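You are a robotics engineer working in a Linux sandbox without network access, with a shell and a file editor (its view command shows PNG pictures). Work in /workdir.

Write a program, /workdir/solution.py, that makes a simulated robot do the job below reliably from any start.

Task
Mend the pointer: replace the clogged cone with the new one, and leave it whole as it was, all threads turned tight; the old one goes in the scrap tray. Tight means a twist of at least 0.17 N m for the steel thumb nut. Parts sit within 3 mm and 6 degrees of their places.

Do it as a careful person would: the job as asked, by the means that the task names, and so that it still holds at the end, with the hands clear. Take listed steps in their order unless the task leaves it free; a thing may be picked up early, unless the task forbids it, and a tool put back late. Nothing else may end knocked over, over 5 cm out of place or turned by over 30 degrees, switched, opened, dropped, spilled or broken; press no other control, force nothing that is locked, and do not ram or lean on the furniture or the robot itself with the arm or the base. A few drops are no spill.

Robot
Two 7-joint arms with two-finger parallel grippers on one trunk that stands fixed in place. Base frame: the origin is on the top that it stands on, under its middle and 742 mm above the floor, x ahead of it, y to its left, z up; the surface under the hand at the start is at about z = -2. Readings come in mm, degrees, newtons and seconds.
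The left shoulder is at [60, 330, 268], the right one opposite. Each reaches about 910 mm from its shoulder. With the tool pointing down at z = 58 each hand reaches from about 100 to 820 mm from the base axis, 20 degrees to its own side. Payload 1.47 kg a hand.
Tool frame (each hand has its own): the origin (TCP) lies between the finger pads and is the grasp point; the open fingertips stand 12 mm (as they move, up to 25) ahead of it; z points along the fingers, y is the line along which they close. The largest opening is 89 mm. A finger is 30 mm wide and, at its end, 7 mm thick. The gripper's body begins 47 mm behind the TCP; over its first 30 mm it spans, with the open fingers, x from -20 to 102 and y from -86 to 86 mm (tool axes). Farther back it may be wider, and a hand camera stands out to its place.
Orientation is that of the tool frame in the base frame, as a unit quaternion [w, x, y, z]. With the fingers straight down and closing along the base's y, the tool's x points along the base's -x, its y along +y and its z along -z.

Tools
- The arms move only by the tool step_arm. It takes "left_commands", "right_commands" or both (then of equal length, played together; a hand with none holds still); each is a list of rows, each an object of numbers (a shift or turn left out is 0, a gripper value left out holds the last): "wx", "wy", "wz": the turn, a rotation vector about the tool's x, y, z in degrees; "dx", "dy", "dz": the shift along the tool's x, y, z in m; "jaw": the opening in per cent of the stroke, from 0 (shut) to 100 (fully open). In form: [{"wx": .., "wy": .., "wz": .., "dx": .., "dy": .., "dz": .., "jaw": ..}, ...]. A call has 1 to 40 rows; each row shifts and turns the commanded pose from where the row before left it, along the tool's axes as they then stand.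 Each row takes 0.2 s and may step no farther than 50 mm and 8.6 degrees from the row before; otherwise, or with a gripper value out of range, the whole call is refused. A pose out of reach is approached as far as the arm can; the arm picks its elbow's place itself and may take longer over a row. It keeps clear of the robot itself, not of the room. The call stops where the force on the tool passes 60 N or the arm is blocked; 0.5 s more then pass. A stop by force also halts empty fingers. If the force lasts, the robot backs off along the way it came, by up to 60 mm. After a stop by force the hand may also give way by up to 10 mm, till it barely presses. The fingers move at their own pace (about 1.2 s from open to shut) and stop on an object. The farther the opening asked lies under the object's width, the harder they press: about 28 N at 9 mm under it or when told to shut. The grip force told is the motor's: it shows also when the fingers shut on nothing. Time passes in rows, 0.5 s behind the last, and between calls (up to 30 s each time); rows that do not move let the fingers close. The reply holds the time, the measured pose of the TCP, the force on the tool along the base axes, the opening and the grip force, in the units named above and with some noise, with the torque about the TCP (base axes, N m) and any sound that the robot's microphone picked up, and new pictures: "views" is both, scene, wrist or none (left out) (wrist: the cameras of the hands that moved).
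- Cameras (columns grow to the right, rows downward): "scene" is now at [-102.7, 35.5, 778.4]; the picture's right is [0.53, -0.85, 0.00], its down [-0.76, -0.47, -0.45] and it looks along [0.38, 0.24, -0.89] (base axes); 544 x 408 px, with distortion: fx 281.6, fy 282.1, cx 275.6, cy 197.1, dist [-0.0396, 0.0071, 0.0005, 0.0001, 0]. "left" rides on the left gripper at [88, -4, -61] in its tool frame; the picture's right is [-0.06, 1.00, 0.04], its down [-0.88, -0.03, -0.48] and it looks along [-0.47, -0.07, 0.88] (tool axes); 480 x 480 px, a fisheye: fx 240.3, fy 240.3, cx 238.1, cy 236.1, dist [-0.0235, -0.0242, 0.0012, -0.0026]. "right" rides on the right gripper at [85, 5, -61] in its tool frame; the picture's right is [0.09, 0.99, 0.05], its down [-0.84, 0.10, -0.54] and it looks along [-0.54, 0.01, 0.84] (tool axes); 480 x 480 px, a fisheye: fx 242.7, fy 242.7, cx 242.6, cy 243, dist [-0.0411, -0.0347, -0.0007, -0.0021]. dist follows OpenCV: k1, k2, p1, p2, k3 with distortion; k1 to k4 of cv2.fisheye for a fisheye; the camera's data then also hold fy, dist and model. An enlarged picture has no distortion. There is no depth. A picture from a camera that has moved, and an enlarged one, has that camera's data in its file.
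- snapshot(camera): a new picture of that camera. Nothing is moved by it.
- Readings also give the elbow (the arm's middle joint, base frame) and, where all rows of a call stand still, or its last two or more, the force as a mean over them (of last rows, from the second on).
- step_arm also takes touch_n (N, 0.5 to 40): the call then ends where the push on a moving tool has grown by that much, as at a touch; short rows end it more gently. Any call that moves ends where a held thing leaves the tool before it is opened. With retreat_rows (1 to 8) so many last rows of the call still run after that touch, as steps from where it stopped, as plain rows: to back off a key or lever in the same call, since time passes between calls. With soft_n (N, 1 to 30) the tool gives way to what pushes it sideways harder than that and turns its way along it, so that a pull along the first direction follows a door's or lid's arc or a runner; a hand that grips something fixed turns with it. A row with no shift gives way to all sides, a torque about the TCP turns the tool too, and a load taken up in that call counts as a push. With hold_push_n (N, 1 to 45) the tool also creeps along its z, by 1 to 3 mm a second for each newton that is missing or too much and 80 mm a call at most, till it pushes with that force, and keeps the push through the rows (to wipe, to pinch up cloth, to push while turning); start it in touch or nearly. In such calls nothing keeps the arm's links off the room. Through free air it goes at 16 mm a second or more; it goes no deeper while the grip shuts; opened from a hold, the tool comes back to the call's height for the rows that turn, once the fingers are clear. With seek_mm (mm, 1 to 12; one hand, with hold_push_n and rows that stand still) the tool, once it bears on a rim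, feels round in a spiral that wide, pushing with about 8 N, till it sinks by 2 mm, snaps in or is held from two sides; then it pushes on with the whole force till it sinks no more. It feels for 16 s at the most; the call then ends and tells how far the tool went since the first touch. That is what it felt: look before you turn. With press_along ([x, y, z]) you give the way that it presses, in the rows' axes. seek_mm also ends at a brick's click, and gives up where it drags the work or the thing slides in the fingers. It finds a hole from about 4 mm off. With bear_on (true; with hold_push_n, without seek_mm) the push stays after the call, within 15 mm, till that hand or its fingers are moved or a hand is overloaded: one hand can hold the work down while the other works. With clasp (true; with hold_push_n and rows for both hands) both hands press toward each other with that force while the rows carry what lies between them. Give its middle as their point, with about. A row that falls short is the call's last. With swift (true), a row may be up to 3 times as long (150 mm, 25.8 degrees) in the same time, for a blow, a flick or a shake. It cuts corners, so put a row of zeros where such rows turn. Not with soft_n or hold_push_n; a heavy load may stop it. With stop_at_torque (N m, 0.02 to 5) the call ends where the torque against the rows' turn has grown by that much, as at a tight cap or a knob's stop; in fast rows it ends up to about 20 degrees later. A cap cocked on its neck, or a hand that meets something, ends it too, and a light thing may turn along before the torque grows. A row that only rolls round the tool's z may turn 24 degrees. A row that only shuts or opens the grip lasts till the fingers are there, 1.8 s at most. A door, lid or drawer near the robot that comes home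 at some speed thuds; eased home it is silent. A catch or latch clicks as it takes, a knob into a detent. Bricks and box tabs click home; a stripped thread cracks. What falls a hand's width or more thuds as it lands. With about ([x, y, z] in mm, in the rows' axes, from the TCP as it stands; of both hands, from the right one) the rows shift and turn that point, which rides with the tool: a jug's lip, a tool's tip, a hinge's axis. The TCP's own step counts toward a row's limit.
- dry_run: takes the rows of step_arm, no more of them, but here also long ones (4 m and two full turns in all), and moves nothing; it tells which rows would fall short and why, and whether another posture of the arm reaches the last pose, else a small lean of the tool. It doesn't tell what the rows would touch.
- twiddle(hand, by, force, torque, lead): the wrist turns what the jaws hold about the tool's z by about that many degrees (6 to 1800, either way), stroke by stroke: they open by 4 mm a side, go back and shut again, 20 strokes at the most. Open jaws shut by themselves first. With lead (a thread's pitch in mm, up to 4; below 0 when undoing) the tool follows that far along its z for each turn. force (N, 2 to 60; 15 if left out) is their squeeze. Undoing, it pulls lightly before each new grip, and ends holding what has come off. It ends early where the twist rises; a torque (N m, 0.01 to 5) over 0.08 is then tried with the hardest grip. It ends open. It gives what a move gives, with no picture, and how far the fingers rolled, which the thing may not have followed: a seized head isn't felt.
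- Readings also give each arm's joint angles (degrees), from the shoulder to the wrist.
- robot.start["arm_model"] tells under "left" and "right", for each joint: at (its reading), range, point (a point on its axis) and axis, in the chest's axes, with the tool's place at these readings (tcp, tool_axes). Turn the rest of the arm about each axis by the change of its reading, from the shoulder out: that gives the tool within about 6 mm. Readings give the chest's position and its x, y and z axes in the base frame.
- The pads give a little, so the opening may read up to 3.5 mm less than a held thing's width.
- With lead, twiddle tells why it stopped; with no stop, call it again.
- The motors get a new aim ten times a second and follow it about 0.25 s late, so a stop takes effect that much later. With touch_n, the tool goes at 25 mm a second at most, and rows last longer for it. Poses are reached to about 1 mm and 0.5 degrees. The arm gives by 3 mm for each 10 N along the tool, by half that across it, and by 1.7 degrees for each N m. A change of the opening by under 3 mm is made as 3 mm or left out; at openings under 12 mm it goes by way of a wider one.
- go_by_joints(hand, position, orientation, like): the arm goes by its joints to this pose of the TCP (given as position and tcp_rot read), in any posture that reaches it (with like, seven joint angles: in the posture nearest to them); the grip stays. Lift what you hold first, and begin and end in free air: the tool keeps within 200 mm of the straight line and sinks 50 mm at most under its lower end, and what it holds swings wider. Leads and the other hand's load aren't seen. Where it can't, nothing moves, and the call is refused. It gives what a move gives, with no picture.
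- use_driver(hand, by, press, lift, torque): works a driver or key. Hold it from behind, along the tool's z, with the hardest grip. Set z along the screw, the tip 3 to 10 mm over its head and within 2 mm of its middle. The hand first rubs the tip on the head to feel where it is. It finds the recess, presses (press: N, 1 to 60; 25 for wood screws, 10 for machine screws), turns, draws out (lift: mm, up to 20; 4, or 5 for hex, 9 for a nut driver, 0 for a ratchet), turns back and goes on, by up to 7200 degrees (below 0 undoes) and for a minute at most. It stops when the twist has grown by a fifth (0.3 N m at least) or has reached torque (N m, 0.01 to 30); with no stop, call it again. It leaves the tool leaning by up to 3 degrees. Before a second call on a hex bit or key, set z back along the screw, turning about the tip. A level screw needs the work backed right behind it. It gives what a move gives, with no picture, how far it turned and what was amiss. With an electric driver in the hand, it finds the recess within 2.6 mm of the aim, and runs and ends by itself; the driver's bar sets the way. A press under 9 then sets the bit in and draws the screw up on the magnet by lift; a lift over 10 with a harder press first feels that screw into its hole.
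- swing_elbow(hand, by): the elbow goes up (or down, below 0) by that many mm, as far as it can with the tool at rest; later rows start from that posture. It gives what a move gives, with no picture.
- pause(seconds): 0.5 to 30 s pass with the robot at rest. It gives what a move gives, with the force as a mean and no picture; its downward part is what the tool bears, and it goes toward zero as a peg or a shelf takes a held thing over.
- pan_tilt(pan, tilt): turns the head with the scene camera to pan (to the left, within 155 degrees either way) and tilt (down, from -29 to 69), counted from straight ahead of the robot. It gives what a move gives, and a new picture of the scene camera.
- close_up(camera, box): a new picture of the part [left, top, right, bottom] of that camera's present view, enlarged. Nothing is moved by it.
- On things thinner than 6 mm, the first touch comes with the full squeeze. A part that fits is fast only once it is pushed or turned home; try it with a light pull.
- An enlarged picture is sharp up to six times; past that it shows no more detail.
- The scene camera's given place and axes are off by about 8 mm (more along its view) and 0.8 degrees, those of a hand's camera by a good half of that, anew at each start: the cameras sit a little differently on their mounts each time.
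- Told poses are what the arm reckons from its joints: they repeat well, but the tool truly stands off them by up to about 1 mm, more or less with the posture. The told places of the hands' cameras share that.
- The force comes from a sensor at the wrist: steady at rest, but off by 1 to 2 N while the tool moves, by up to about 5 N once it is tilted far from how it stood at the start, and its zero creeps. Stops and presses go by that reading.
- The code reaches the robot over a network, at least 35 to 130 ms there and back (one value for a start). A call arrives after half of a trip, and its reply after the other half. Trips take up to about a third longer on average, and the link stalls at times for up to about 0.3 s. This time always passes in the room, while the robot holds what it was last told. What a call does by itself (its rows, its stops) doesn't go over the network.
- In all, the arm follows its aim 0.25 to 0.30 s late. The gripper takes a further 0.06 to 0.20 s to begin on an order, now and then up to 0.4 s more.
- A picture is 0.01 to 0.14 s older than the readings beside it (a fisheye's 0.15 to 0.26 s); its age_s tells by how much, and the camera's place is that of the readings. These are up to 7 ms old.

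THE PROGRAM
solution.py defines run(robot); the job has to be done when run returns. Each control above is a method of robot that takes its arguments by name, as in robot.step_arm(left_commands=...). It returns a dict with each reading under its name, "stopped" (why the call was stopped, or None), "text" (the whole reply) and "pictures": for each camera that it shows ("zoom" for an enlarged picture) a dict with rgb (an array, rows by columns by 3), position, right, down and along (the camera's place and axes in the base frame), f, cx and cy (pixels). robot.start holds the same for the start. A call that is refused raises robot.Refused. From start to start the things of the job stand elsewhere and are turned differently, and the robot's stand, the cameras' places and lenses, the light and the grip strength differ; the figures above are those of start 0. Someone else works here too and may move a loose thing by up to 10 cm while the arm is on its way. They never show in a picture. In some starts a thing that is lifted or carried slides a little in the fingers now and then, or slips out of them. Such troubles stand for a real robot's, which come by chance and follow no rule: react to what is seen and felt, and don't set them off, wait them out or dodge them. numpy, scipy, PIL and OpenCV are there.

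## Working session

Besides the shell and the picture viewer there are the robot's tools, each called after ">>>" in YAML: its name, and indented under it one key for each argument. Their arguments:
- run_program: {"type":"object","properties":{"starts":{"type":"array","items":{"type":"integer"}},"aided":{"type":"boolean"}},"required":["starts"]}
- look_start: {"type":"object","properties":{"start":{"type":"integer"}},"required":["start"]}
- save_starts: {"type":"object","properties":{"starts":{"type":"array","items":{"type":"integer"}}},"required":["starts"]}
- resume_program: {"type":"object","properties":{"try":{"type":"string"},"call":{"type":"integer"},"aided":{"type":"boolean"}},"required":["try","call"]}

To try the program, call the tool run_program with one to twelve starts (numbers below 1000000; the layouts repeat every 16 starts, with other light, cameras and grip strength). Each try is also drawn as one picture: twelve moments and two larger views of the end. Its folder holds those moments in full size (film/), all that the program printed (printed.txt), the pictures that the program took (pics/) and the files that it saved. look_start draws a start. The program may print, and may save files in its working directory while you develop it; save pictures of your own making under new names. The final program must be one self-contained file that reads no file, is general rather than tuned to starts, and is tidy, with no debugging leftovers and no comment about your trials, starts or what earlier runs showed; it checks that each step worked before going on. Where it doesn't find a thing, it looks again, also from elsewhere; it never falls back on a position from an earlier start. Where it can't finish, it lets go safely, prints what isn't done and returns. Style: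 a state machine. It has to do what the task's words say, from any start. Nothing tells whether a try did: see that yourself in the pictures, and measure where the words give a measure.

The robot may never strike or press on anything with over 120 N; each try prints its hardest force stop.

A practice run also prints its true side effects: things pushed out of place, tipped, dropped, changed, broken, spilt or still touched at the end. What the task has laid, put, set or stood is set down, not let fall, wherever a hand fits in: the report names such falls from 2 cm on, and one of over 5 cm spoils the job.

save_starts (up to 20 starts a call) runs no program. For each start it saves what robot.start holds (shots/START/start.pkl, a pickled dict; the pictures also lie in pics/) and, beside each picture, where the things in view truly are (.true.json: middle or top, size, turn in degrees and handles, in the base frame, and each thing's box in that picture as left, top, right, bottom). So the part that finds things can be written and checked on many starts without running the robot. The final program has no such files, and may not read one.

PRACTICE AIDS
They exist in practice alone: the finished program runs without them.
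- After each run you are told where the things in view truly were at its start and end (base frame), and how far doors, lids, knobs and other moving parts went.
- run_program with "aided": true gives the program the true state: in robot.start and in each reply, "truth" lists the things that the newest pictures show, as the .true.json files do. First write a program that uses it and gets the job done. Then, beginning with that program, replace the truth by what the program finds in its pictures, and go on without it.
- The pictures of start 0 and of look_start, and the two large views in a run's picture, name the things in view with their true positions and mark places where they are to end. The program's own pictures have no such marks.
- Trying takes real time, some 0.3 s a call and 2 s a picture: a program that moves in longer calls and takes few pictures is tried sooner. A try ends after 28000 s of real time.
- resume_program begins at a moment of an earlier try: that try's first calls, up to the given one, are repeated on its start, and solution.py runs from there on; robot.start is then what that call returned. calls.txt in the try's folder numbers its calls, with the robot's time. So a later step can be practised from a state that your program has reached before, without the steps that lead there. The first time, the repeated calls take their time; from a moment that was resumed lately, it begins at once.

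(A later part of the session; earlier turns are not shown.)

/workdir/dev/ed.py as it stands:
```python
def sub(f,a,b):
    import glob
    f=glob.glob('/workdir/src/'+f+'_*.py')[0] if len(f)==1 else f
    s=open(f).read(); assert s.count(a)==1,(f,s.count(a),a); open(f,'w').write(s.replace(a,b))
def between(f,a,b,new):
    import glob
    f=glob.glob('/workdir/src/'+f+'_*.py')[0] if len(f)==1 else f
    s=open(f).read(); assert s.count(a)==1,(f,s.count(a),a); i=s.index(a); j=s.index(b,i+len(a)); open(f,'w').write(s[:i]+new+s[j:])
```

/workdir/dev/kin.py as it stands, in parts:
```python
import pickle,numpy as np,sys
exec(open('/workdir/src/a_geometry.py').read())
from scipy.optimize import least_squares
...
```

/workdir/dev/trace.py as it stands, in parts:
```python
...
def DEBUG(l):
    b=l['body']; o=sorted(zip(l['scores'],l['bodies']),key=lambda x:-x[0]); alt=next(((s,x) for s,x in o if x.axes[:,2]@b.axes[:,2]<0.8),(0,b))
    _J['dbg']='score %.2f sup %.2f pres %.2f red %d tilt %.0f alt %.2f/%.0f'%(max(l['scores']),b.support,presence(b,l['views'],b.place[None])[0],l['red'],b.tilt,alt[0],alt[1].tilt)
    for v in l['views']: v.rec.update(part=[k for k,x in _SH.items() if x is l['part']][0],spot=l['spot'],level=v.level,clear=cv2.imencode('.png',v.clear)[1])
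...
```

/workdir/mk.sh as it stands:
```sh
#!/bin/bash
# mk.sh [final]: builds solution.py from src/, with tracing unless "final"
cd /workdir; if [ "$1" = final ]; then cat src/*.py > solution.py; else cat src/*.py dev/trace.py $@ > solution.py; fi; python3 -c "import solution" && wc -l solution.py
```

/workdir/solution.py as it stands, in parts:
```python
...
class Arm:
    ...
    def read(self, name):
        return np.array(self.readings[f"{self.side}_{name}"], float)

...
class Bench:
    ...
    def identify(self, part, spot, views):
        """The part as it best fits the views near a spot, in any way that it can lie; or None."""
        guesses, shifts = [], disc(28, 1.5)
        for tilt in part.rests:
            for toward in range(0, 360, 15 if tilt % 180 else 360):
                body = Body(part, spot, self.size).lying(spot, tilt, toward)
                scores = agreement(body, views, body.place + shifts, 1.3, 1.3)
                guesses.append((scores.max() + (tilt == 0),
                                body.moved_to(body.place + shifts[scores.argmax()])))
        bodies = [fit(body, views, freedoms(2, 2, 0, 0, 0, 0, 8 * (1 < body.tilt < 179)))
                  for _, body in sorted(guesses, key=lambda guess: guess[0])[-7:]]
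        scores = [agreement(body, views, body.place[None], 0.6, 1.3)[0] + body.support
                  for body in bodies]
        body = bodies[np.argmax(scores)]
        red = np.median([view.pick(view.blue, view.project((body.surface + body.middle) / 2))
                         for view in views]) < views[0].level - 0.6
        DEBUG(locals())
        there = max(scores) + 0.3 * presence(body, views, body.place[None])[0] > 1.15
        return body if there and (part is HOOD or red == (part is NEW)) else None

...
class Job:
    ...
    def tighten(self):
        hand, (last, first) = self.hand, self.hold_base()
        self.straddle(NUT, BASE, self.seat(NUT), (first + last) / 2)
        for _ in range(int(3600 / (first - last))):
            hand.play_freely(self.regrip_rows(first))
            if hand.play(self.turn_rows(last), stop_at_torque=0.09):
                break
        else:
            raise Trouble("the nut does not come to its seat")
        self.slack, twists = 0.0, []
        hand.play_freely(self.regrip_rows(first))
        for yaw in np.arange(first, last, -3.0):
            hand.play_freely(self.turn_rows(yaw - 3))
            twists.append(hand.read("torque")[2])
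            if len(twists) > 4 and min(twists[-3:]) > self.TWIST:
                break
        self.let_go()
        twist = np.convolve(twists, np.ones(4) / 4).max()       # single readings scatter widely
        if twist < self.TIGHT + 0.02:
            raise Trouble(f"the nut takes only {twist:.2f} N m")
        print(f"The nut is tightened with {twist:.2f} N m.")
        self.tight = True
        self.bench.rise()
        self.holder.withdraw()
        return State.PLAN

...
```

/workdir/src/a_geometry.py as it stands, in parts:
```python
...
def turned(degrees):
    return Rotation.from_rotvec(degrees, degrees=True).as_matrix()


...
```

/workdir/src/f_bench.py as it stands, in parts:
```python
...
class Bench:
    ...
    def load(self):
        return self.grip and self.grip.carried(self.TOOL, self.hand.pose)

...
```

>>> run_program:
  starts: [113,128,133,134,135,139,141,143]
  aided: true

```text
start 113: the program ran to its end; ended at 731 s after 398 calls; force stops 0; side effects: none; picture: runs/058_start113/film.png
truly, at the start (base frame, mm): new cone middle [247.0, 512.0, 13.0], turned -169.0 degrees; pointer hood middle [228.0, 343.0, 64.0], turned -87.0 degrees; scrap tray top [299.0, 207.0, 2.0], turned -95.0 degrees; tone block middle [465.0, 32.0, 9.0], turned 47.0 degrees; tone block middle [377.0, 73.0, 9.0], turned -131.0 degrees; tone block middle [485.0, -100.0, 9.0], turned 165.0 degrees; tone block middle [279.0, 76.0, 9.0], turned -58.0 degrees; tone scale frame middle [334.0, -120.0, 5.0], turned -77.0 degrees; tone block middle [474.0, -228.0, 9.0], turned -77.0 degrees; scrap tray middle [299.0, 207.0, 12.0], turned -95.0 degrees; tone block middle [360.0, -316.0, 9.0], turned -4.0 degrees; tone block middle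 [453.0, -336.0, 9.0], turned -138.0 degrees
truly, at the end (base frame, mm): new cone middle [230.0, 343.0, 42.0], turned 151.0 degrees; pointer hood middle [229.0, 343.0, 64.0], turned -87.0 degrees; clogged cone middle [299.0, 208.0, 17.0], turned -119.0 degrees; scrap tray top [299.0, 207.0, 2.0], turned -95.0 degrees; scrap tray middle [299.0, 207.0, 12.0], turned -95.0 degrees; pointer base middle [229.0, 343.0, 41.0], turned -88.0 degrees; tone block middle [279.0, 76.0, 9.0], turned -58.0 degrees; tone block middle [377.0, 73.0, 9.0], turned -131.0 degrees; tone block middle [465.0, 32.0, 9.0], turned 47.0 degrees; leaflet middle [463.0, 480.0, 138.0], turned -83.0 degrees; tone block middle [360.0, -316.0, 9.0], turned -4.0 degrees; tone block middle [453.0, -336.0, 9.0], turned -138.0 degrees; tone block middle [474.0, -228.0, 9.0], turned -77.0 degrees; tone scale frame middle [334.0, -120.0, 5.0], turned -77.0 degrees; tone block middle [485.0, -100.0, 9.0], turned 165.0 degrees
The nut is tightened with 0.28 N m.
The pointer is mended, and the clogged cone is in the scrap tray.

start 128: the program ran to its end; ended at 682 s after 398 calls; force stops 0; side effects: none; picture: runs/058_start128/film.png
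truly, at the start (base frame, mm): new cone middle [395.0, 313.0, 13.0], turned -89.0 degrees; pointer hood middle [286.0, 278.0, 64.0], turned -79.0 degrees; scrap tray top [244.0, 101.0, 2.0], turned -144.0 degrees; leaflet middle [533.0, 368.0, 122.0], turned -96.0 degrees; tone block middle [346.0, -69.0, 8.0], turned -69.0 degrees; scrap tray middle [244.0, 101.0, 11.0], turned -144.0 degrees; pointer base middle [286.0, 278.0, 41.0], turned -79.0 degrees; tone block middle [202.0, -23.0, 8.0], turned -79.0 degrees; tone block middle [387.0, -159.0, 8.0], turned 0.0 degrees; tone block middle [368.0, -241.0, 8.0], turned 175.0 degrees
truly, at the end (base frame, mm): new cone middle [286.0, 278.0, 42.0], turned 170.0 degrees; clamp collar middle [286.0, 278.0, 64.0], turned -63.0 degrees; steel thumb nut middle [286.0, 278.0, 79.0], turned 57.0 degrees; pointer hood middle [286.0, 278.0, 64.0], turned -81.0 degrees; clogged cone middle [246.0, 103.0, 17.0], turned -117.0 degrees; scrap tray top [244.0, 101.0, 2.0], turned -144.0 degrees; scrap tray middle [244.0, 101.0, 11.0], turned -144.0 degrees; tone block middle [202.0, -23.0, 8.0], turned -79.0 degrees; pointer base middle [286.0, 278.0, 41.0], turned -80.0 degrees; tone block middle [346.0, -69.0, 8.0], turned -69.0 degrees; tone block middle [368.0, -241.0, 8.0], turned 175.0 degrees; tone block middle [387.0, -159.0, 8.0], turned 0.0 degrees; tone block middle [304.0, -341.0, 8.0], turned -57.0 degrees; tone scale frame middle [218.0, -230.0, 5.0], turned -96.0 degrees; leaflet middle [533.0, 368.0, 122.0], turned -96.0 degrees; tone block middle [240.0, -431.0, 8.0], turned -154.0 degrees
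LIFT_OFF: the collar has left the fingers
FETCH: the collar is no longer under the hand
FETCH: the collar is not seen at its place
The nut is tightened with 0.35 N m.
The pointer is mended, and the clogged cone is in the scrap tray.

start 133: the program ran to its end; ended at 730 s after 394 calls; force stops 0; side effects: none; picture: runs/058_start133/film.png
truly, at the start (base frame, mm): new cone middle [152.0, 466.0, 8.0], turned -145.0 degrees; pointer hood middle [187.0, 349.0, 58.0], turned -76.0 degrees; scrap tray top [242.0, 185.0, -3.0], turned -58.0 degrees; tone block middle [358.0, 45.0, 5.0], turned -141.0 degrees; tone block middle [468.0, -18.0, 5.0], turned 4.0 degrees; tone block middle [238.0, 36.0, 5.0], turned -87.0 degrees; tone block middle [402.0, -82.0, 5.0], turned -148.0 degrees; scrap tray middle [242.0, 185.0, 7.0], turned -58.0 degrees; tone scale frame middle [304.0, -151.0, 1.0], turned -75.0 degrees; tone block middle [480.0, -183.0, 5.0], turned -82.0 degrees; leaflet middle [411.0, 442.0, 126.0], turned -78.0 degrees
truly, at the end (base frame, mm): new cone middle [186.0, 350.0, 36.0], turned -178.0 degrees; pointer hood middle [185.0, 349.0, 58.0], turned -76.0 degrees; clogged cone middle [245.0, 188.0, 12.0], turned -120.0 degrees; scrap tray top [242.0, 185.0, -3.0], turned -58.0 degrees; scrap tray middle [242.0, 185.0, 7.0], turned -58.0 degrees; tone block middle [238.0, 36.0, 5.0], turned -87.0 degrees; pointer base middle [185.0, 349.0, 36.0], turned -75.0 degrees; tone block middle [358.0, 45.0, 5.0], turned -141.0 degrees; leaflet middle [411.0, 442.0, 126.0], turned -78.0 degrees; tone block middle [468.0, -18.0, 5.0], turned 4.0 degrees; tone block middle [402.0, -82.0, 5.0], turned -148.0 degrees;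 tone block middle [482.0, -330.0, 5.0], turned -75.0 degrees; tone block middle [480.0, -183.0, 5.0], turned -82.0 degrees; tone scale frame middle [304.0, -151.0, 1.0], turned -75.0 degrees; tone block middle [314.0, -408.0, 5.0], turned 35.0 degrees
The nut is tightened with 0.30 N m.
The pointer is mended, and the clogged cone is in the scrap tray.

start 134: the program ran to its end; ended at 702 s after 406 calls; force stops 0; side effects: none; picture: runs/058_start134/film.png
truly, at the start (base frame, mm): new cone middle [252.0, 558.0, 8.0], turned 171.0 degrees; pointer hood middle [357.0, 412.0, 57.0], turned -88.0 degrees; scrap tray top [344.0, 241.0, -3.0], turned -95.0 degrees; tone block middle [419.0, 0.0, 4.0], turned 19.0 degrees; tone block middle [492.0, -58.0, 4.0], turned -143.0 degrees; tone block middle [375.0, 118.0, 4.0], turned -105.0 degrees; pointer base middle [357.0, 412.0, 35.0], turned -88.0 degrees; leaflet middle [544.0, 355.0, 127.0], turned -88.0 degrees; tone scale frame middle [324.0, -80.0, 0.0], turned -90.0 degrees; tone block middle [297.0, 114.0, 4.0], turned -52.0 degrees; tone block middle [494.0, -171.0, 4.0], turned -72.0 degrees; scrap tray middle [344.0, 241.0, 7.0], turned -95.0 degrees; tone block middle [452.0, -276.0, 4.0], turned -101.0 degrees
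truly, at the end (base frame, mm): new cone middle [357.0, 415.0, 36.0], turned 77.0 degrees; pointer hood middle [357.0, 415.0, 57.0], turned -89.0 degrees; clogged cone middle [345.0, 241.0, 12.0], turned -121.0 degrees; scrap tray top [345.0, 240.0, -3.0], turned -95.0 degrees; scrap tray middle [345.0, 240.0, 7.0], turned -95.0 degrees; tone block middle [297.0, 114.0, 4.0], turned -52.0 degrees; tone block middle [375.0, 118.0, 4.0], turned -105.0 degrees; pointer base middle [357.0, 415.0, 35.0], turned -88.0 degrees; leaflet middle [544.0, 355.0, 127.0], turned -88.0 degrees; tone block middle [419.0, 0.0, 4.0], turned 19.0 degrees; tone block middle [452.0, -276.0, 4.0], turned -101.0 degrees; tone block middle [494.0, -171.0, 4.0], turned -72.0 degrees; tone scale frame middle [324.0, -80.0, 0.0], turned -90.0 degrees; tone block middle [251.0, -312.0, 4.0], turned -3.0 degrees; tone block middle [492.0, -58.0, 4.0], turned -143.0 degrees
PARK: the left hand was stopped: stopped in row 5 (left hand): the held thing left the tool; the commanded pose is now the measured one
The nut is tightened with 0.25 N m.
The pointer is mended, and the clogged cone is in the scrap tray.

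start 135: the program ran to its end; ended at 749 s after 440 calls; force stops 0; side effects: none; picture: runs/058_start135/film.png
truly, at the start (base frame, mm): new cone middle [168.0, 189.0, 10.0], turned -133.0 degrees; pointer hood middle [304.0, 74.0, 62.0], turned -103.0 degrees; scrap tray top [324.0, 287.0, -2.0], turned 82.0 degrees; leaflet middle [569.0, 85.0, 136.0], turned -94.0 degrees; pointer base middle [304.0, 74.0, 39.0], turned -103.0 degrees; scrap tray middle [324.0, 287.0, 7.0], turned 82.0 degrees; tone block middle [337.0, -134.0, 6.0], turned -112.0 degrees; tone block middle [244.0, -134.0, 6.0], turned -38.0 degrees; tone block middle [400.0, -256.0, 6.0], turned 33.0 degrees
truly, at the end (base frame, mm): new cone middle [305.0, 77.0, 40.0], turned -121.0 degrees; clamp collar middle [305.0, 77.0, 63.0], turned -105.0 degrees; pointer hood middle [304.0, 77.0, 62.0], turned -103.0 degrees; clogged cone middle [325.0, 285.0, 14.0], turned -66.0 degrees; scrap tray top [324.0, 287.0, -2.0], turned 82.0 degrees; scrap tray middle [324.0, 287.0, 7.0], turned 82.0 degrees; pointer base middle [304.0, 77.0, 39.0], turned -104.0 degrees; tone block middle [400.0, -256.0, 6.0], turned 33.0 degrees; leaflet middle [569.0, 85.0, 136.0], turned -94.0 degrees; tone block middle [425.0, -387.0, 6.0], turned 172.0 degrees; tone block middle [337.0, -134.0, 6.0], turned -112.0 degrees; tone scale frame middle [294.0, -430.0, 2.0], turned -97.0 degrees; tone block middle [244.0, -134.0, 6.0], turned -38.0 degrees; tone block middle [403.0, -480.0, 6.0], turned -63.0 degrees
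FETCH: the new cone is no longer under the hand
FETCH: the new cone is not seen at its place
The nut is tightened with 0.43 N m.
The pointer is mended, and the clogged cone is in the scrap tray.

start 139: the program ran to its end; ended at 771 s after 425 calls; force stops 0; side effects: none; picture: runs/058_start139/film.png
truly, at the start (base frame, mm): new cone middle [21.0, 185.0, 12.0], turned 45.0 degrees; pointer hood middle [188.0, 185.0, 62.0], turned -76.0 degrees; scrap tray top [212.0, 45.0, 0.0], turned -103.0 degrees; leaflet middle [415.0, 282.0, 134.0], turned -96.0 degrees; tone block middle [313.0, -82.0, 8.0], turned -66.0 degrees; scrap tray middle [212.0, 45.0, 10.0], turned -103.0 degrees; tone block middle [201.0, -92.0, 8.0], turned -134.0 degrees; tone block middle [382.0, -193.0, 8.0], turned -28.0 degrees; pointer base middle [188.0, 185.0, 40.0], turned -76.0 degrees
truly, at the end (base frame, mm): new cone middle [189.0, 189.0, 40.0], turned 93.0 degrees; clamp collar middle [189.0, 189.0, 63.0], turned -72.0 degrees; steel thumb nut middle [189.0, 188.0, 78.0], turned 89.0 degrees; pointer hood middle [189.0, 188.0, 62.0], turned -77.0 degrees; clogged cone middle [213.0, 46.0, 15.0], turned -74.0 degrees; scrap tray top [212.0, 45.0, 0.0], turned -103.0 degrees; scrap tray middle [212.0, 45.0, 10.0], turned -103.0 degrees; pointer base middle [189.0, 188.0, 40.0], turned -77.0 degrees; tone block middle [201.0, -92.0, 8.0], turned -134.0 degrees; tone block middle [313.0, -82.0, 8.0], turned -66.0 degrees; leaflet middle [415.0, 282.0, 134.0], turned -96.0 degrees; tone block middle [382.0, -193.0, 8.0], turned -28.0 degrees; tone block middle [317.0, -322.0, 8.0], turned 178.0 degrees; tone block middle [313.0, -416.0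, 8.0], turned -67.0 degrees; tone scale frame middle [204.0, -297.0, 4.0], turned -87.0 degrees; tone block middle [297.0, -495.0, 8.0], turned -116.0 degrees
FETCH: the new cone is no longer under the hand
FETCH: the new cone is not seen at its place
The nut is tightened with 0.26 N m.
The pointer is mended, and the clogged cone is in the scrap tray.

start 141: the program ran to its end; ended at 624 s after 363 calls; force stops 0; side effects: none; picture: runs/058_start141/film.png
truly, at the start (base frame, mm): new cone middle [184.0, 437.0, 12.0], turned 109.0 degrees; pointer hood middle [302.0, 324.0, 65.0], turned -101.0 degrees; scrap tray top [273.0, 182.0, 0.0], turned -91.0 degrees; tone block middle [389.0, 57.0, 7.0], turned -152.0 degrees; tone block middle [385.0, -65.0, 7.0], turned -9.0 degrees; tone block middle [282.0, 39.0, 7.0], turned -78.0 degrees; leaflet middle [575.0, 415.0, 120.0], turned -88.0 degrees; tone block middle [430.0, -134.0, 7.0], turned -173.0 degrees; scrap tray middle [273.0, 182.0, 9.0], turned -91.0 degrees; pointer base middle [302.0, 324.0, 41.0], turned -101.0 degrees; tone scale frame middle [269.0, -157.0, 3.0], turned -103.0 degrees; tone block middle [386.0, -315.0, 7.0], turned -126.0 degrees
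truly, at the end (base frame, mm): new cone middle [304.0, 326.0, 42.0], turned 84.0 degrees; clamp collar middle [304.0, 325.0, 65.0], turned -102.0 degrees; steel thumb nut middle [303.0, 325.0, 81.0], turned 69.0 degrees; pointer hood middle [303.0, 325.0, 65.0], turned -102.0 degrees; clogged cone middle [274.0, 180.0, 16.0], turned -135.0 degrees; scrap tray top [273.0, 182.0, 0.0], turned -91.0 degrees; scrap tray middle [273.0, 182.0, 9.0], turned -91.0 degrees; pointer base middle [303.0, 325.0, 41.0], turned -102.0 degrees; tone block middle [282.0, 39.0, 7.0], turned -78.0 degrees; tone block middle [389.0, 57.0, 7.0], turned -152.0 degrees; tone block middle [385.0, -65.0, 7.0], turned -9.0 degrees; tone block middle [386.0, -315.0, 7.0], turned -126.0 degrees; tone block middle [351.0, -398.0, 7.0], turned -98.0 degrees; tone block middle [430.0, -134.0, 7.0], turned -173.0 degrees; tone block middle [248.0, -348.0, 7.0], turned -14.0 degrees; tone scale frame middle [269.0, -157.0, 3.0], turned -103.0 degrees
The nut is tightened with 0.21 N m.
FETCH: the hood is not seen at its place
The pointer is mended, and the clogged cone is in the scrap tray.

start 143: the program ran to its end; ended at 761 s after 419 calls; force stops 0; side effects: none; picture: runs/058_start143/film.png
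truly, at the start (base frame, mm): new cone middle [217.0, 421.0, 8.0], turned -83.0 degrees; pointer hood middle [326.0, 312.0, 60.0], turned -102.0 degrees; scrap tray top [360.0, 158.0, -4.0], turned -114.0 degrees; leaflet middle [523.0, 423.0, 118.0], turned -92.0 degrees; tone block middle [429.0, 52.0, 3.0], turned -116.0 degrees; tone block middle [428.0, -31.0, 3.0], turned 6.0 degrees; pointer base middle [326.0, 312.0, 37.0], turned -102.0 degrees; tone block middle [291.0, 19.0, 3.0], turned -112.0 degrees; tone block middle [479.0, -147.0, 3.0], turned -130.0 degrees; scrap tray middle [360.0, 158.0, 6.0], turned -114.0 degrees; tone scale frame middle [345.0, -174.0, -1.0], turned -90.0 degrees; tone block middle [441.0, -243.0, 3.0], turned -107.0 degrees
truly, at the end (base frame, mm): new cone middle [328.0, 314.0, 37.0], turned -132.0 degrees; clamp collar middle [328.0, 314.0, 60.0], turned -103.0 degrees; steel thumb nut middle [327.0, 314.0, 76.0], turned 90.0 degrees; pointer hood middle [327.0, 314.0, 60.0], turned -103.0 degrees; clogged cone middle [361.0, 159.0, 12.0], turned -124.0 degrees; scrap tray top [360.0, 158.0, -4.0], turned -114.0 degrees; scrap tray middle [360.0, 158.0, 6.0], turned -114.0 degrees; pointer base middle [327.0, 314.0, 37.0], turned -102.0 degrees; tone block middle [291.0, 19.0, 3.0], turned -112.0 degrees; tone block middle [429.0, 52.0, 3.0], turned -116.0 degrees; tone block middle [428.0, -31.0, 3.0], turned 6.0 degrees; leaflet middle [523.0, 423.0, 118.0], turned -92.0 degrees; tone block middle [441.0, -243.0, 3.0], turned -107.0 degrees; tone block middle [442.0, -376.0, 3.0], turned -73.0 degrees; tone scale frame middle [345.0, -174.0, -1.0], turned -90.0 degrees; tone block middle [352.0, -384.0, 3.0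], turned -25.0 degrees
SET_ON: the left hand was stopped: stopped in row 11 (left hand): the held thing left the tool; the commanded pose is now the measured one
FETCH: the nut is no longer under the hand
FETCH: the nut is not seen at its place
The nut is tightened with 0.26 N m.
The pointer is mended, and the clogged cone is in the scrap tray.
```

```bash
cd /workdir && dev/sm 058 | grep -v '^  '; dev/tq 058 | cut -c1-220; dev/hz 058 | cut -c1-100; grep -B3 -A2 'TRUE scrap tray' runs/058_start134/log.txt | tail -7 | sed -E 's/ +/ /g' | cut -c1-170
```

```text
113 L1 extra make_room measure slide_back | pop -3.7 snap -0.3
128 L0 extra recover lift_off find recover recover find fetch fetch | pop -10.5 snap 23.9
133 L5 extra make_room measure slide_back | pop -19. snap 36.3
134 L6 extra recover pull_hood park find park fetch set_on | pop -12.8 snap 30.1
135 L7 extra park recover recover find park fetch fetch fetch fetch | pop -9.4 snap 22.1
139 L11 extra recover recover find fetch fetch | pop -19.7 snap 36.7
141 L13 extra recover find fetch | pop -14.3 snap 29.5
143 L15 extra recover find recover fetch recover find fetch fetch set_on | pop -9.4 snap 9.1
058_start113 (1 1 -1) STOP -16 [21] 2 [22] 25 [19] 31 [18] 24 19 24 [17] 32 [16] 38 [14] -1 0
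058_start128 (0 1 -1) STOP -21 [66] 1 25 [63] 32 [61] 36 [59] 37 [58] 36 [57] -2 -2
058_start133 (-2 2 0) STOP -4 [-177] -2 11 26 31 [-179] 30 [179] 33 [178] 1 -1
058_start134 (0 5 1) STOP -2 [83] 0 6 [80] 11 [77] 10 [74] 17 [71] 15 [70] 15 12 3 14 15 [69] 18 [67] 28 [65] 30 [64] 24 [62] -1 -2
058_start135 (-2 4 -5) STOP -37 [114] -2 36 [112] 46 [110] 46 [109] 40 41 -4 -3
058_start139 (-1 4 0) STOP 8 [108] 0 7 [105] 12 [103] 3 [100] 5 [97] 28 [94] 36 [92] 33 [89] -1 0
058_start141 (2 -1 1) STOP -9 [78] 6 [79] 4 [76] 11 [73] 26 [70] 24 [69] 24 1 [68] 1
058_start143 (-2 -2 -1) STOP -15 [100] 2 15 [98] 22 [95] 30 [93] 26 [91] 25 [90] -1 -2
113 L1 0.989 30.3/0.5 30.8/-0.2 F-2 | 26.8/0.7 27.7/-0.2 F0 | 28.2/0.8 28.7/0.1 F-3
128 L0 0.992 30.6/2.9 31.6/2.1 F-6 | 27.6/2.6 28.3/1.8 F-4 | 27.6/2.8 28.3/1.9 F-4
133 L5 0.969 31.0/2.9 31.8/2.3 F0 | 28.3/2.9 28.8/2.3 F0 | 28.1/3.0 29.1/2.2 F0
134 L6 0.965 29.8/3.4 30.7/2.6 F-5 | 30.2/3.4 30.9/2.6 F-4 | 27.6/3.1 28.8/2.4 F-4 | 28.0/3.1 29.0/2
135 L7 1.027 30.3/3.2 30.7/2.7 F-5 | 27.6/3.3 28.2/2.6 F-4 | 27.9/3.2 28.3/2.7 F-5
139 L11 0.995 30.1/3.3 30.5/2.7 F-5 | 28.1/3.2 28.5/2.6 F-5 | 28.8/3.2 29.1/2.7 F-6
141 L13 1.040 30.0/3.0 30.8/2.5 F-6 | 28.1/3.1 28.7/2.3 F-3 | 27.9/3.1 28.5/2.3 F-4
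143 L15 1.017 30.7/2.7 31.1/2.0 F-6 | 28.0/2.7 28.9/1.9 F-4 | 27.7/2.5 28.2/2.0 F-3
--
 TRUE clogged cone [345.0, 241.0, 17.0] -121.0 0 [2.0, 32.0]
185 t350 l scrap/set_down/feel_to [345.5 241. 24.6] y-117.3 F [ 0. -0.2 0.7] T-0.01 w35.1 J [ 7 -4 10 163 1 20 78 317] TOUCH
 TRUE clogged cone [345.0, 241.0, 12.0] -121.0 0 [-3.0, 27.0]
 TRUE scrap tray [345.0, 240.0, 7.0] -95.0 0 [-7.0, 21.0]
186 t352 l scrap/set_down/let_go/set_jaws [345.4 241. 24.5] y-117.3 F [ 0.3 -0.5 0.2] T-0.01 w49.1 J [ 7 -4 10 163 1 20 78 317] 
== find 186
```

```bash
cd /workdir && python3 - <<'E'
exec(open('dev/ed.py').read())
sub('f','''        DEBUG(locals())
''','')
sub('g','min(twists[-3:]) > self.TWIST','min(twists[-4:]) > self.TWIST')
s=open('mk.sh').read()
s=s.replace('else cat src/*.py dev/trace.py $@ > solution.py;','else cat src/*.py dev/trace.py $@ | sed "s/^        there = max(scores)/        DEBUG(locals()); there = max(scores)/" > solution.py;')
open('mk.sh','w').write(s)
s=open('src/a_geometry.py').read()
open('src/a_geometry.py','w').write('''"""Mends the pointer: the new cone takes the place of the clogged one, which goes in the scrap tray.

The pointer is a base with a spindle that carries a cone, a clamp collar and a thumb nut, all under a
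hood that snaps on. The left hand does the work and finds everything with its camera; the right hand
holds the base down while the hood is pulled and the nut is turned. The state machine is Job, at the
end of the file. Units are mm, degrees and newtons, in the base frame unless stated otherwise.
"""

'''+s)
E
./mk.sh final; awk 'length>105{print FILENAME": "FNR": "length}' solution.py; awk 'length>100' solution.py | wc -l; python3 -m pyflakes solution.py 2>&1 | head; python3 -m pycodestyle --max-line-length=105 solution.py 2>&1 | head; python3 - <<'E'
import ast,re
s=open('/workdir/solution.py').read(); t=ast.parse(s)
names=set()
for n in ast.walk(t):
    if isinstance(n,(ast.FunctionDef,ast.ClassDef)): names.add(n.name)
    if isinstance(n,ast.Attribute) and isinstance(n.ctx,ast.Store): names.add(n.attr)
    if isinstance(n,ast.Name) and isinstance(n.ctx,ast.Store): names.add(n.id)
print([n for n in names if len(re.findall(r'\b%s\b'%n,s))<2])
for f in ast.walk(t):
    if isinstance(f,ast.FunctionDef):
        st={n.id for n in ast.walk(f) if isinstance(n,ast.Name) and isinstance(n.ctx,ast.Store)}|{a.arg for a in f.args.args}
        ld={n.id for n in ast.walk(f) if isinstance(n,ast.Name) and isinstance(n.ctx,ast.Load)}
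        u=st-ld-{'_','self'}
        if u: print(f.name,u)
E
./mk.sh; grep -c 'DEBUG(locals' solution.py
```

```text
1834 solution.py
solution.py: 1180: 106
37
python3.13: No module named pyflakes
python3.13: No module named pycodestyle
['give_up', 'pull_hood', 'slide_back', 'set_on', 'measure', 'stand_up', 'undo_nut', 'press_hood', 'lift_off', 'check', 'tighten', 'pick_up', 'fetch', 'plan', 'make_room', 'find']
outline {'eye'}
1944 solution.py
1
```

>>> run_program:
  starts: [146,147,148,152,153,154,156,158]
  aided: true

```text
start 146: the program ran to its end; ended at 710 s after 401 calls; force stops 0; side effects: none; picture: runs/059_start146/film.png
truly, at the start (base frame, mm): new cone middle [439.0, 402.0, 7.0], turned 175.0 degrees; pointer hood middle [367.0, 259.0, 59.0], turned -117.0 degrees; scrap tray top [406.0, 104.0, -5.0], turned -117.0 degrees; tone block middle [417.0, -28.0, 2.0], turned -99.0 degrees; leaflet middle [642.0, 166.0, 122.0], turned -107.0 degrees; scrap tray middle [406.0, 104.0, 4.0], turned -117.0 degrees; tone block middle [294.0, -17.0, 2.0], turned -58.0 degrees; tone block middle [457.0, -148.0, 2.0], turned -50.0 degrees; pointer base middle [367.0, 259.0, 36.0], turned -117.0 degrees
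truly, at the end (base frame, mm): new cone middle [368.0, 261.0, 36.0], turned 151.0 degrees; clamp collar middle [369.0, 260.0, 59.0], turned -115.0 degrees; steel thumb nut middle [369.0, 261.0, 75.0], turned 69.0 degrees; pointer hood middle [369.0, 261.0, 59.0], turned -119.0 degrees; clogged cone middle [408.0, 106.0, 10.0], turned -137.0 degrees; scrap tray top [407.0, 104.0, -5.0], turned -117.0 degrees; scrap tray middle [407.0, 104.0, 4.0], turned -117.0 degrees; pointer base middle [369.0, 261.0, 36.0], turned -117.0 degrees; tone block middle [417.0, -28.0, 2.0], turned -99.0 degrees; tone block middle [294.0, -17.0, 2.0], turned -58.0 degrees; leaflet middle [642.0, 166.0, 122.0], turned -107.0 degrees; tone block middle [457.0, -148.0, 2.0], turned -50.0 degrees; tone block middle [337.0, -286.0, 2.0], turned 149.0 degrees; tone block middle [348.0, -423.0, 2.0], turned -72.0 degrees; tone scale frame middle [252.0, -238.0, -1.0], turned -103.0 degrees; tone block middle [229.0, -488.0, 2.0], turned -83.0 degrees
FETCH: the nut is no longer under the hand
FETCH: the nut is not seen at its place
The nut is tightened with 0.41 N m.
PRESS_HOOD: the hood stands 1.2 mm above its seat
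The pointer is mended, and the clogged cone is in the scrap tray.

start 147: the program ran to its end; ended at 674 s after 380 calls; force stops 0; side effects: none; picture: runs/059_start147/film.png
truly, at the start (base frame, mm): new cone middle [345.0, 342.0, 8.0], turned -133.0 degrees; pointer hood middle [307.0, 186.0, 61.0], turned -104.0 degrees; scrap tray top [270.0, 43.0, -4.0], turned -80.0 degrees; leaflet middle [506.0, 164.0, 118.0], turned -98.0 degrees; tone block middle [374.0, -83.0, 4.0], turned -167.0 degrees; scrap tray middle [270.0, 43.0, 5.0], turned -80.0 degrees; pointer base middle [307.0, 186.0, 38.0], turned -104.0 degrees; tone block middle [423.0, -192.0, 4.0], turned -7.0 degrees; tone block middle [248.0, -76.0, 4.0], turned -100.0 degrees
truly, at the end (base frame, mm): new cone middle [306.0, 187.0, 38.0], turned -165.0 degrees; clamp collar middle [306.0, 187.0, 61.0], turned -104.0 degrees; steel thumb nut middle [307.0, 187.0, 77.0], turned -7.0 degrees; pointer hood middle [307.0, 187.0, 61.0], turned -104.0 degrees; clogged cone middle [269.0, 37.0, 12.0], turned -126.0 degrees; scrap tray top [270.0, 43.0, -4.0], turned -80.0 degrees; scrap tray middle [270.0, 43.0, 5.0], turned -80.0 degrees; pointer base middle [307.0, 187.0, 38.0], turned -104.0 degrees; tone block middle [248.0, -76.0, 4.0], turned -100.0 degrees; tone block middle [374.0, -83.0, 4.0], turned -167.0 degrees; leaflet middle [506.0, 164.0, 118.0], turned -98.0 degrees; tone block middle [328.0, -304.0, 4.0], turned 179.0 degrees; tone block middle [423.0, -192.0, 4.0], turned -7.0 degrees; tone scale frame middle [236.0, -289.0, 0.0], turned -97.0 degrees; tone block middle [387.0, -458.0, 4.0], turned -53.0 degrees
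FETCH: the nut is no longer under the hand
FETCH: the nut is not seen at its place
The nut is tightened with 0.32 N m.
The pointer is mended, and the clogged cone is in the scrap tray.

start 148: the program ran to its end; ended at 676 s after 384 calls; force stops 0; side effects: none; picture: runs/059_start148/film.png
truly, at the start (base frame, mm): new cone middle [298.0, 454.0, 9.0], turned -47.0 degrees; pointer hood middle [344.0, 374.0, 58.0], turned -87.0 degrees; scrap tray top [350.0, 169.0, -2.0], turned -97.0 degrees; tone block middle [362.0, 33.0, 5.0], turned -98.0 degrees; tone block middle [381.0, -87.0, 5.0], turned 20.0 degrees; leaflet middle [575.0, 301.0, 136.0], turned -99.0 degrees; scrap tray middle [350.0, 169.0, 8.0], turned -97.0 degrees; pointer base middle [344.0, 374.0, 36.0], turned -87.0 degrees; tone block middle [261.0, 66.0, 5.0], turned -94.0 degrees; tone block middle [390.0, -198.0, 5.0], turned -148.0 degrees; tone scale frame middle [237.0, -138.0, 1.0], turned -113.0 degrees; tone block middle [337.0, -309.0, 5.0], turned -99.0 degrees
truly, at the end (base frame, mm): new cone middle [345.0, 375.0, 37.0], turned -67.0 degrees; pointer hood middle [345.0, 375.0, 58.0], turned -87.0 degrees; clogged cone middle [351.0, 169.0, 13.0], turned -123.0 degrees; scrap tray top [350.0, 169.0, -2.0], turned -97.0 degrees; scrap tray middle [350.0, 169.0, 8.0], turned -97.0 degrees; tone block middle [261.0, 66.0, 5.0], turned -94.0 degrees; tone block middle [362.0, 33.0, 5.0], turned -98.0 degrees; pointer base middle [345.0, 375.0, 36.0], turned -86.0 degrees; leaflet middle [575.0, 301.0, 136.0], turned -99.0 degrees; tone block middle [381.0, -87.0, 5.0], turned 20.0 degrees; tone block middle [337.0, -309.0, 5.0], turned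 -99.0 degrees; tone block middle [390.0, -198.0, 5.0], turned -148.0 degrees; tone scale frame middle [237.0, -138.0, 1.0], turned -113.0 degrees; tone block middle [255.0, -387.0, 5.0], turned -110.0 degrees; tone block middle [161.0, -371.0, 5.0], turned -34.0 degrees
The nut is tightened with 0.39 N m.
The pointer is mended, and the clogged cone is in the scrap tray.

start 152: the program ran to its end; ended at 685 s after 383 calls; force stops 0; side effects: none; picture: runs/059_start152/film.png
truly, at the start (base frame, mm): new cone middle [165.0, 199.0, 7.0], turned -40.0 degrees; pointer hood middle [260.0, 39.0, 56.0], turned -106.0 degrees; scrap tray top [214.0, -116.0, -4.0], turned -118.0 degrees; leaflet middle [504.0, -16.0, 131.0], turned -93.0 degrees; pointer base middle [260.0, 39.0, 34.0], turned -106.0 degrees; tone block middle [293.0, -208.0, 3.0], turned -81.0 degrees; scrap tray middle [214.0, -116.0, 6.0], turned -118.0 degrees; tone block middle [218.0, -241.0, 3.0], turned -122.0 degrees; tone block middle [393.0, -336.0, 3.0], turned 21.0 degrees
truly, at the end (base frame, mm): new cone middle [262.0, 42.0, 35.0], turned -47.0 degrees; pointer hood middle [262.0, 42.0, 56.0], turned -106.0 degrees; clogged cone middle [213.0, -103.0, 11.0], turned -123.0 degrees; scrap tray top [214.0, -116.0, -4.0], turned -118.0 degrees; scrap tray middle [214.0, -116.0, 6.0], turned -118.0 degrees; pointer base middle [262.0, 42.0, 34.0], turned -109.0 degrees; tone block middle [293.0, -208.0, 3.0], turned -81.0 degrees; tone block middle [218.0, -241.0, 3.0], turned -122.0 degrees; leaflet middle [504.0, -16.0, 131.0], turned -93.0 degrees; tone block middle [393.0, -336.0, 3.0], turned 21.0 degrees; tone block middle [307.0, -446.0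, 3.0], turned 155.0 degrees; tone scale frame middle [200.0, -459.0, -1.0], turned -103.0 degrees
The nut is tightened with 0.24 N m.
The pointer is mended, and the clogged cone is in the scrap tray.

start 153: the program ran to its end; ended at 741 s after 443 calls; force stops 0; side effects: none; picture: runs/059_start153/film.png
truly, at the start (base frame, mm): new cone middle [244.0, 569.0, 8.0], turned 101.0 degrees; pointer hood middle [305.0, 377.0, 58.0], turned -72.0 degrees; scrap tray top [301.0, 241.0, -3.0], turned -105.0 degrees; leaflet middle [527.0, 439.0, 133.0], turned -96.0 degrees; tone block middle [444.0, -34.0, 5.0], turned 9.0 degrees; tone block middle [386.0, 112.0, 5.0], turned -68.0 degrees; tone block middle [486.0, -101.0, 5.0], turned -153.0 degrees; tone block middle [291.0, 110.0, 5.0], turned -51.0 degrees; tone scale frame middle [323.0, -114.0, 1.0], turned -86.0 degrees; pointer base middle [305.0, 377.0, 36.0], turned -72.0 degrees; scrap tray middle [301.0, 241.0, 7.0], turned -105.0 degrees; tone block middle [482.0, -222.0, 5.0], turned -24.0 degrees; tone block middle [427.0, -308.0, 5.0], turned -88.0 degrees
truly, at the end (base frame, mm): new cone middle [307.0, 378.0, 37.0], turned 166.0 degrees; clamp collar middle [307.0, 378.0, 59.0], turned -65.0 degrees; steel thumb nut middle [307.0, 378.0, 73.0], turned 135.0 degrees; pointer hood middle [307.0, 378.0, 58.0], turned -75.0 degrees; clogged cone middle [302.0, 241.0, 12.0], turned -104.0 degrees; scrap tray top [301.0, 241.0, -3.0], turned -105.0 degrees; scrap tray middle [301.0, 241.0, 7.0], turned -105.0 degrees; pointer base middle [307.0, 378.0, 36.0], turned -72.0 degrees; tone block middle [291.0, 110.0, 5.0], turned -51.0 degrees; tone block middle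 [386.0, 112.0, 5.0], turned -68.0 degrees; leaflet middle [527.0, 439.0, 133.0], turned -96.0 degrees; tone block middle [427.0, -308.0, 5.0], turned -88.0 degrees; tone block middle [482.0, -222.0, 5.0], turned -24.0 degrees; tone block middle [331.0, -371.0, 5.0], turned -43.0 degrees; tone block middle [444.0, -34.0, 5.0], turned 9.0 degrees; tone scale frame middle [323.0, -114.0, 1.0], turned -86.0 degrees
SET_ON: the left hand was stopped: stopped in row 15 (left hand): the held thing left the tool; the commanded pose is now the measured one
SET_ON: the left hand was stopped: stopped in row 6 (left hand): the held thing left the tool; the commanded pose is now the measured one
SET_ON: the left hand was stopped: stopped in row 6 (left hand): the held thing left the tool; the commanded pose is now the measured one
The nut is tightened with 0.31 N m.
The pointer is mended, and the clogged cone is in the scrap tray.

start 154: the program ran to its end; ended at 604 s after 348 calls; force stops 0; side effects: none; picture: runs/059_start154/film.png
truly, at the start (base frame, mm): new cone middle [196.0, 532.0, 12.0], turned 161.0 degrees; pointer hood middle [250.0, 393.0, 63.0], turned -77.0 degrees; scrap tray top [282.0, 211.0, 1.0], turned -93.0 degrees; tone block middle [447.0, -29.0, 7.0], turned -27.0 degrees; tone block middle [380.0, 93.0, 7.0], turned -113.0 degrees; tone block middle [366.0, -74.0, 7.0], turned -170.0 degrees; tone block middle [259.0, 102.0, 7.0], turned -110.0 degrees; tone scale frame middle [278.0, -134.0, 4.0], turned -89.0 degrees; tone block middle [373.0, -233.0, 7.0], turned -110.0 degrees; leaflet middle [528.0, 337.0, 124.0], turned -85.0 degrees; scrap tray middle [282.0, 211.0, 10.0], turned -93.0 degrees; prism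 head middle [-199.0, 486.0, 14.0], turned 120.0 degrees; tone block middle [405.0, -302.0, 7.0], turned -94.0 degrees; pointer base middle [250.0, 393.0, 41.0], turned -77.0 degrees
truly, at the end (base frame, mm): new cone middle [253.0, 396.0, 41.0], turned 47.0 degrees; pointer hood middle [253.0, 395.0, 63.0], turned -77.0 degrees; clogged cone middle [282.0, 212.0, 16.0], turned -123.0 degrees; scrap tray top [282.0, 211.0, 1.0], turned -93.0 degrees; scrap tray middle [282.0, 211.0, 10.0], turned -93.0 degrees; tone block middle [259.0, 102.0, 7.0], turned -110.0 degrees; pointer base middle [253.0, 395.0, 41.0], turned -75.0 degrees; tone block middle [380.0, 93.0, 7.0], turned -113.0 degrees; leaflet middle [528.0, 337.0, 124.0], turned -85.0 degrees; tone block middle [405.0, -302.0, 7.0], turned -94.0 degrees; tone block middle [373.0, -233.0, 7.0], turned -110.0 degrees; tone block middle [447.0, -29.0, 7.0], turned -27.0 degrees; tone block middle [366.0, -74.0, 7.0], turned -170.0 degrees; tone scale frame middle [278.0, -134.0, 4.0], turned -89.0 degrees; tone block middle [201.0, -355.0, 7.0], turned -37.0 degrees
The nut is tightened with 0.26 N m.
The pointer is mended, and the clogged cone is in the scrap tray.

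start 156: the program ran to its end; ended at 651 s after 380 calls; force stops 0; side effects: none; picture: runs/059_start156/film.png
truly, at the start (base frame, mm): new cone middle [156.0, 497.0, 8.0], turned -17.0 degrees; pointer hood middle [281.0, 449.0, 60.0], turned -64.0 degrees; scrap tray top [292.0, 314.0, -3.0], turned -100.0 degrees; leaflet middle [531.0, 375.0, 128.0], turned -85.0 degrees; tone block middle [416.0, -5.0, 3.0], turned -134.0 degrees; tone block middle [381.0, 147.0, 3.0], turned -85.0 degrees; pointer base middle [281.0, 449.0, 37.0], turned -64.0 degrees; tone block middle [495.0, 84.0, 3.0], turned 46.0 degrees; tone scale frame middle [327.0, -26.0, 0.0], turned -81.0 degrees; scrap tray middle [292.0, 314.0, 6.0], turned -100.0 degrees; tone block middle [269.0, 200.0, 3.0], turned -90.0 degrees; tone block middle [482.0, -123.0, 3.0], turned -78.0 degrees; tone block middle [419.0, -279.0, 3.0], turned -46.0 degrees
truly, at the end (base frame, mm): new cone middle [281.0, 451.0, 37.0], turned 34.0 degrees; pointer hood middle [281.0, 451.0, 60.0], turned -65.0 degrees; clogged cone middle [294.0, 319.0, 12.0], turned -96.0 degrees; scrap tray top [292.0, 314.0, -3.0], turned -100.0 degrees; scrap tray middle [292.0, 314.0, 6.0], turned -100.0 degrees; tone block middle [269.0, 200.0, 3.0], turned -90.0 degrees; pointer base middle [281.0, 451.0, 37.0], turned -64.0 degrees; tone block middle [381.0, 147.0, 3.0], turned -85.0 degrees; leaflet middle [531.0, 375.0, 128.0], turned -85.0 degrees; tone block middle [419.0, -279.0, 3.0], turned -46.0 degrees; tone block middle [325.0, -297.0, 3.0], turned 7.0 degrees; tone block middle [495.0, 84.0, 3.0], turned 46.0 degrees; tone block middle [482.0, -123.0, 3.0], turned -78.0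 degrees; tone block middle [416.0, -5.0, 3.0], turned -134.0 degrees; tone scale frame middle [327.0, -26.0, 0.0], turned -81.0 degrees
The nut is tightened with 0.32 N m.
The pointer is mended, and the clogged cone is in the scrap tray.

start 158: the program ran to its end; ended at 563 s after 346 calls; force stops 0; side effects: none; picture: runs/059_start158/film.png
truly, at the start (base frame, mm): new cone middle [303.0, 492.0, 8.0], turned -164.0 degrees; pointer hood middle [411.0, 354.0, 61.0], turned -97.0 degrees; scrap tray top [405.0, 180.0, -4.0], turned -86.0 degrees; tone block middle [436.0, 12.0, 4.0], turned -98.0 degrees; leaflet middle [616.0, 186.0, 133.0], turned -96.0 degrees; tone block middle [451.0, -78.0, 4.0], turned 4.0 degrees; tone block middle [309.0, 70.0, 4.0], turned -72.0 degrees; pointer base middle [411.0, 354.0, 38.0], turned -97.0 degrees; scrap tray middle [405.0, 180.0, 5.0], turned -86.0 degrees; tone block middle [430.0, -168.0, 4.0], turned -174.0 degrees; tone scale frame middle [301.0, -139.0, 0.0], turned -100.0 degrees; tone block middle [449.0, -264.0, 4.0], turned -53.0 degrees
truly, at the end (base frame, mm): new cone middle [409.0, 355.0, 38.0], turned 167.0 degrees; pointer hood middle [410.0, 355.0, 61.0], turned -98.0 degrees; clogged cone middle [406.0, 182.0, 12.0], turned -125.0 degrees; scrap tray top [405.0, 180.0, -4.0], turned -86.0 degrees; scrap tray middle [405.0, 180.0, 5.0], turned -86.0 degrees; tone block middle [309.0, 70.0, 4.0], turned -72.0 degrees; pointer base middle [410.0, 355.0, 38.0], turned -97.0 degrees; tone block middle [436.0, 12.0, 4.0], turned -98.0 degrees; leaflet middle [616.0, 186.0, 133.0], turned -96.0 degrees; tone block middle [451.0, -78.0, 4.0], turned 4.0 degrees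; tone block middle [449.0, -264.0, 4.0], turned -53.0 degrees; tone block middle [430.0, -168.0, 4.0], turned -174.0 degrees; tone block middle [383.0, -389.0, 4.0], turned -165.0 degrees; tone block middle [279.0, -357.0, 4.0], turned -78.0 degrees; tone scale frame middle [301.0, -139.0, 0.0], turned -100.0 degrees
The nut is tightened with 0.29 N m.
The pointer is mended, and the clogged cone is in the scrap tray.
```

View /workdir/runs/059_start153/film.png

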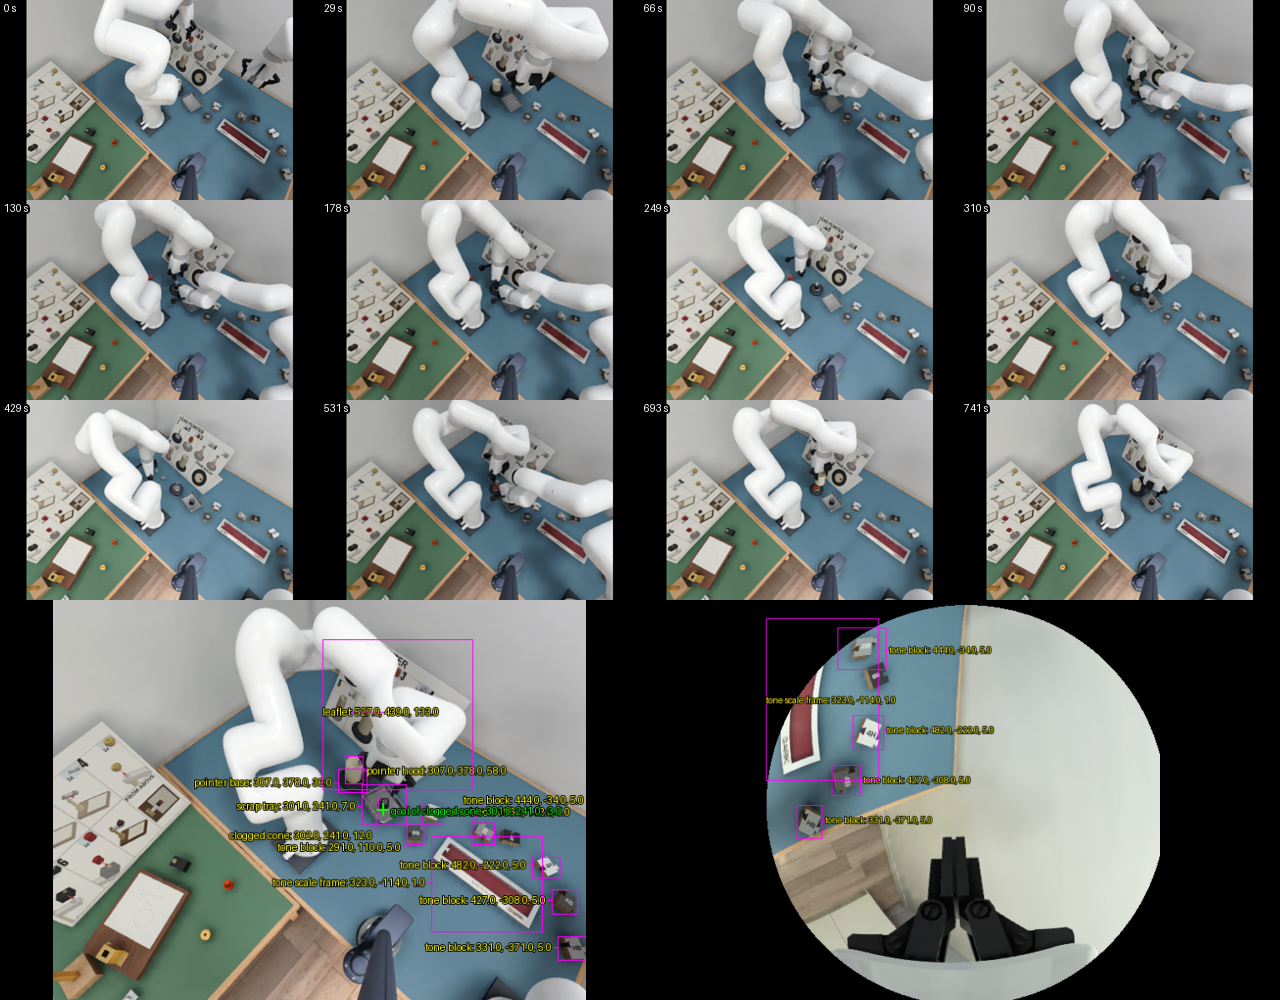

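```bash
cd /workdir && python3 - <<'E'
import pickle,cv2,numpy as np
D=pickle.load(open('runs/059_start148/data.pkl','rb'))
def pick(tag,k=0):
    L=[e for e in D if e['tag'].startswith(tag)]
    e=L[k]; im=cv2.imdecode(e['pic']['rgb'],1)[...,::-1].copy(); im=cv2.resize(im,(400,400)); cv2.putText(im,'%d %s'%(e['n'],e['tag'][:30]),(5,15),0,.45,(0,255,255),1); return im
ims=[pick('measure',1),pick('undo_nut',0),pick('lift_off/straddle',5),pick('fetch/straddle',1),pick('tighten',0),pick('set_on/visit',-1),pick('check',0),pick('check',-1)]
cv2.imwrite('/tmp/a.png',np.vstack([np.hstack(ims[:4]),np.hstack(ims[4:])]))
E
ls pics | head -30
```

```text
(no output)
```

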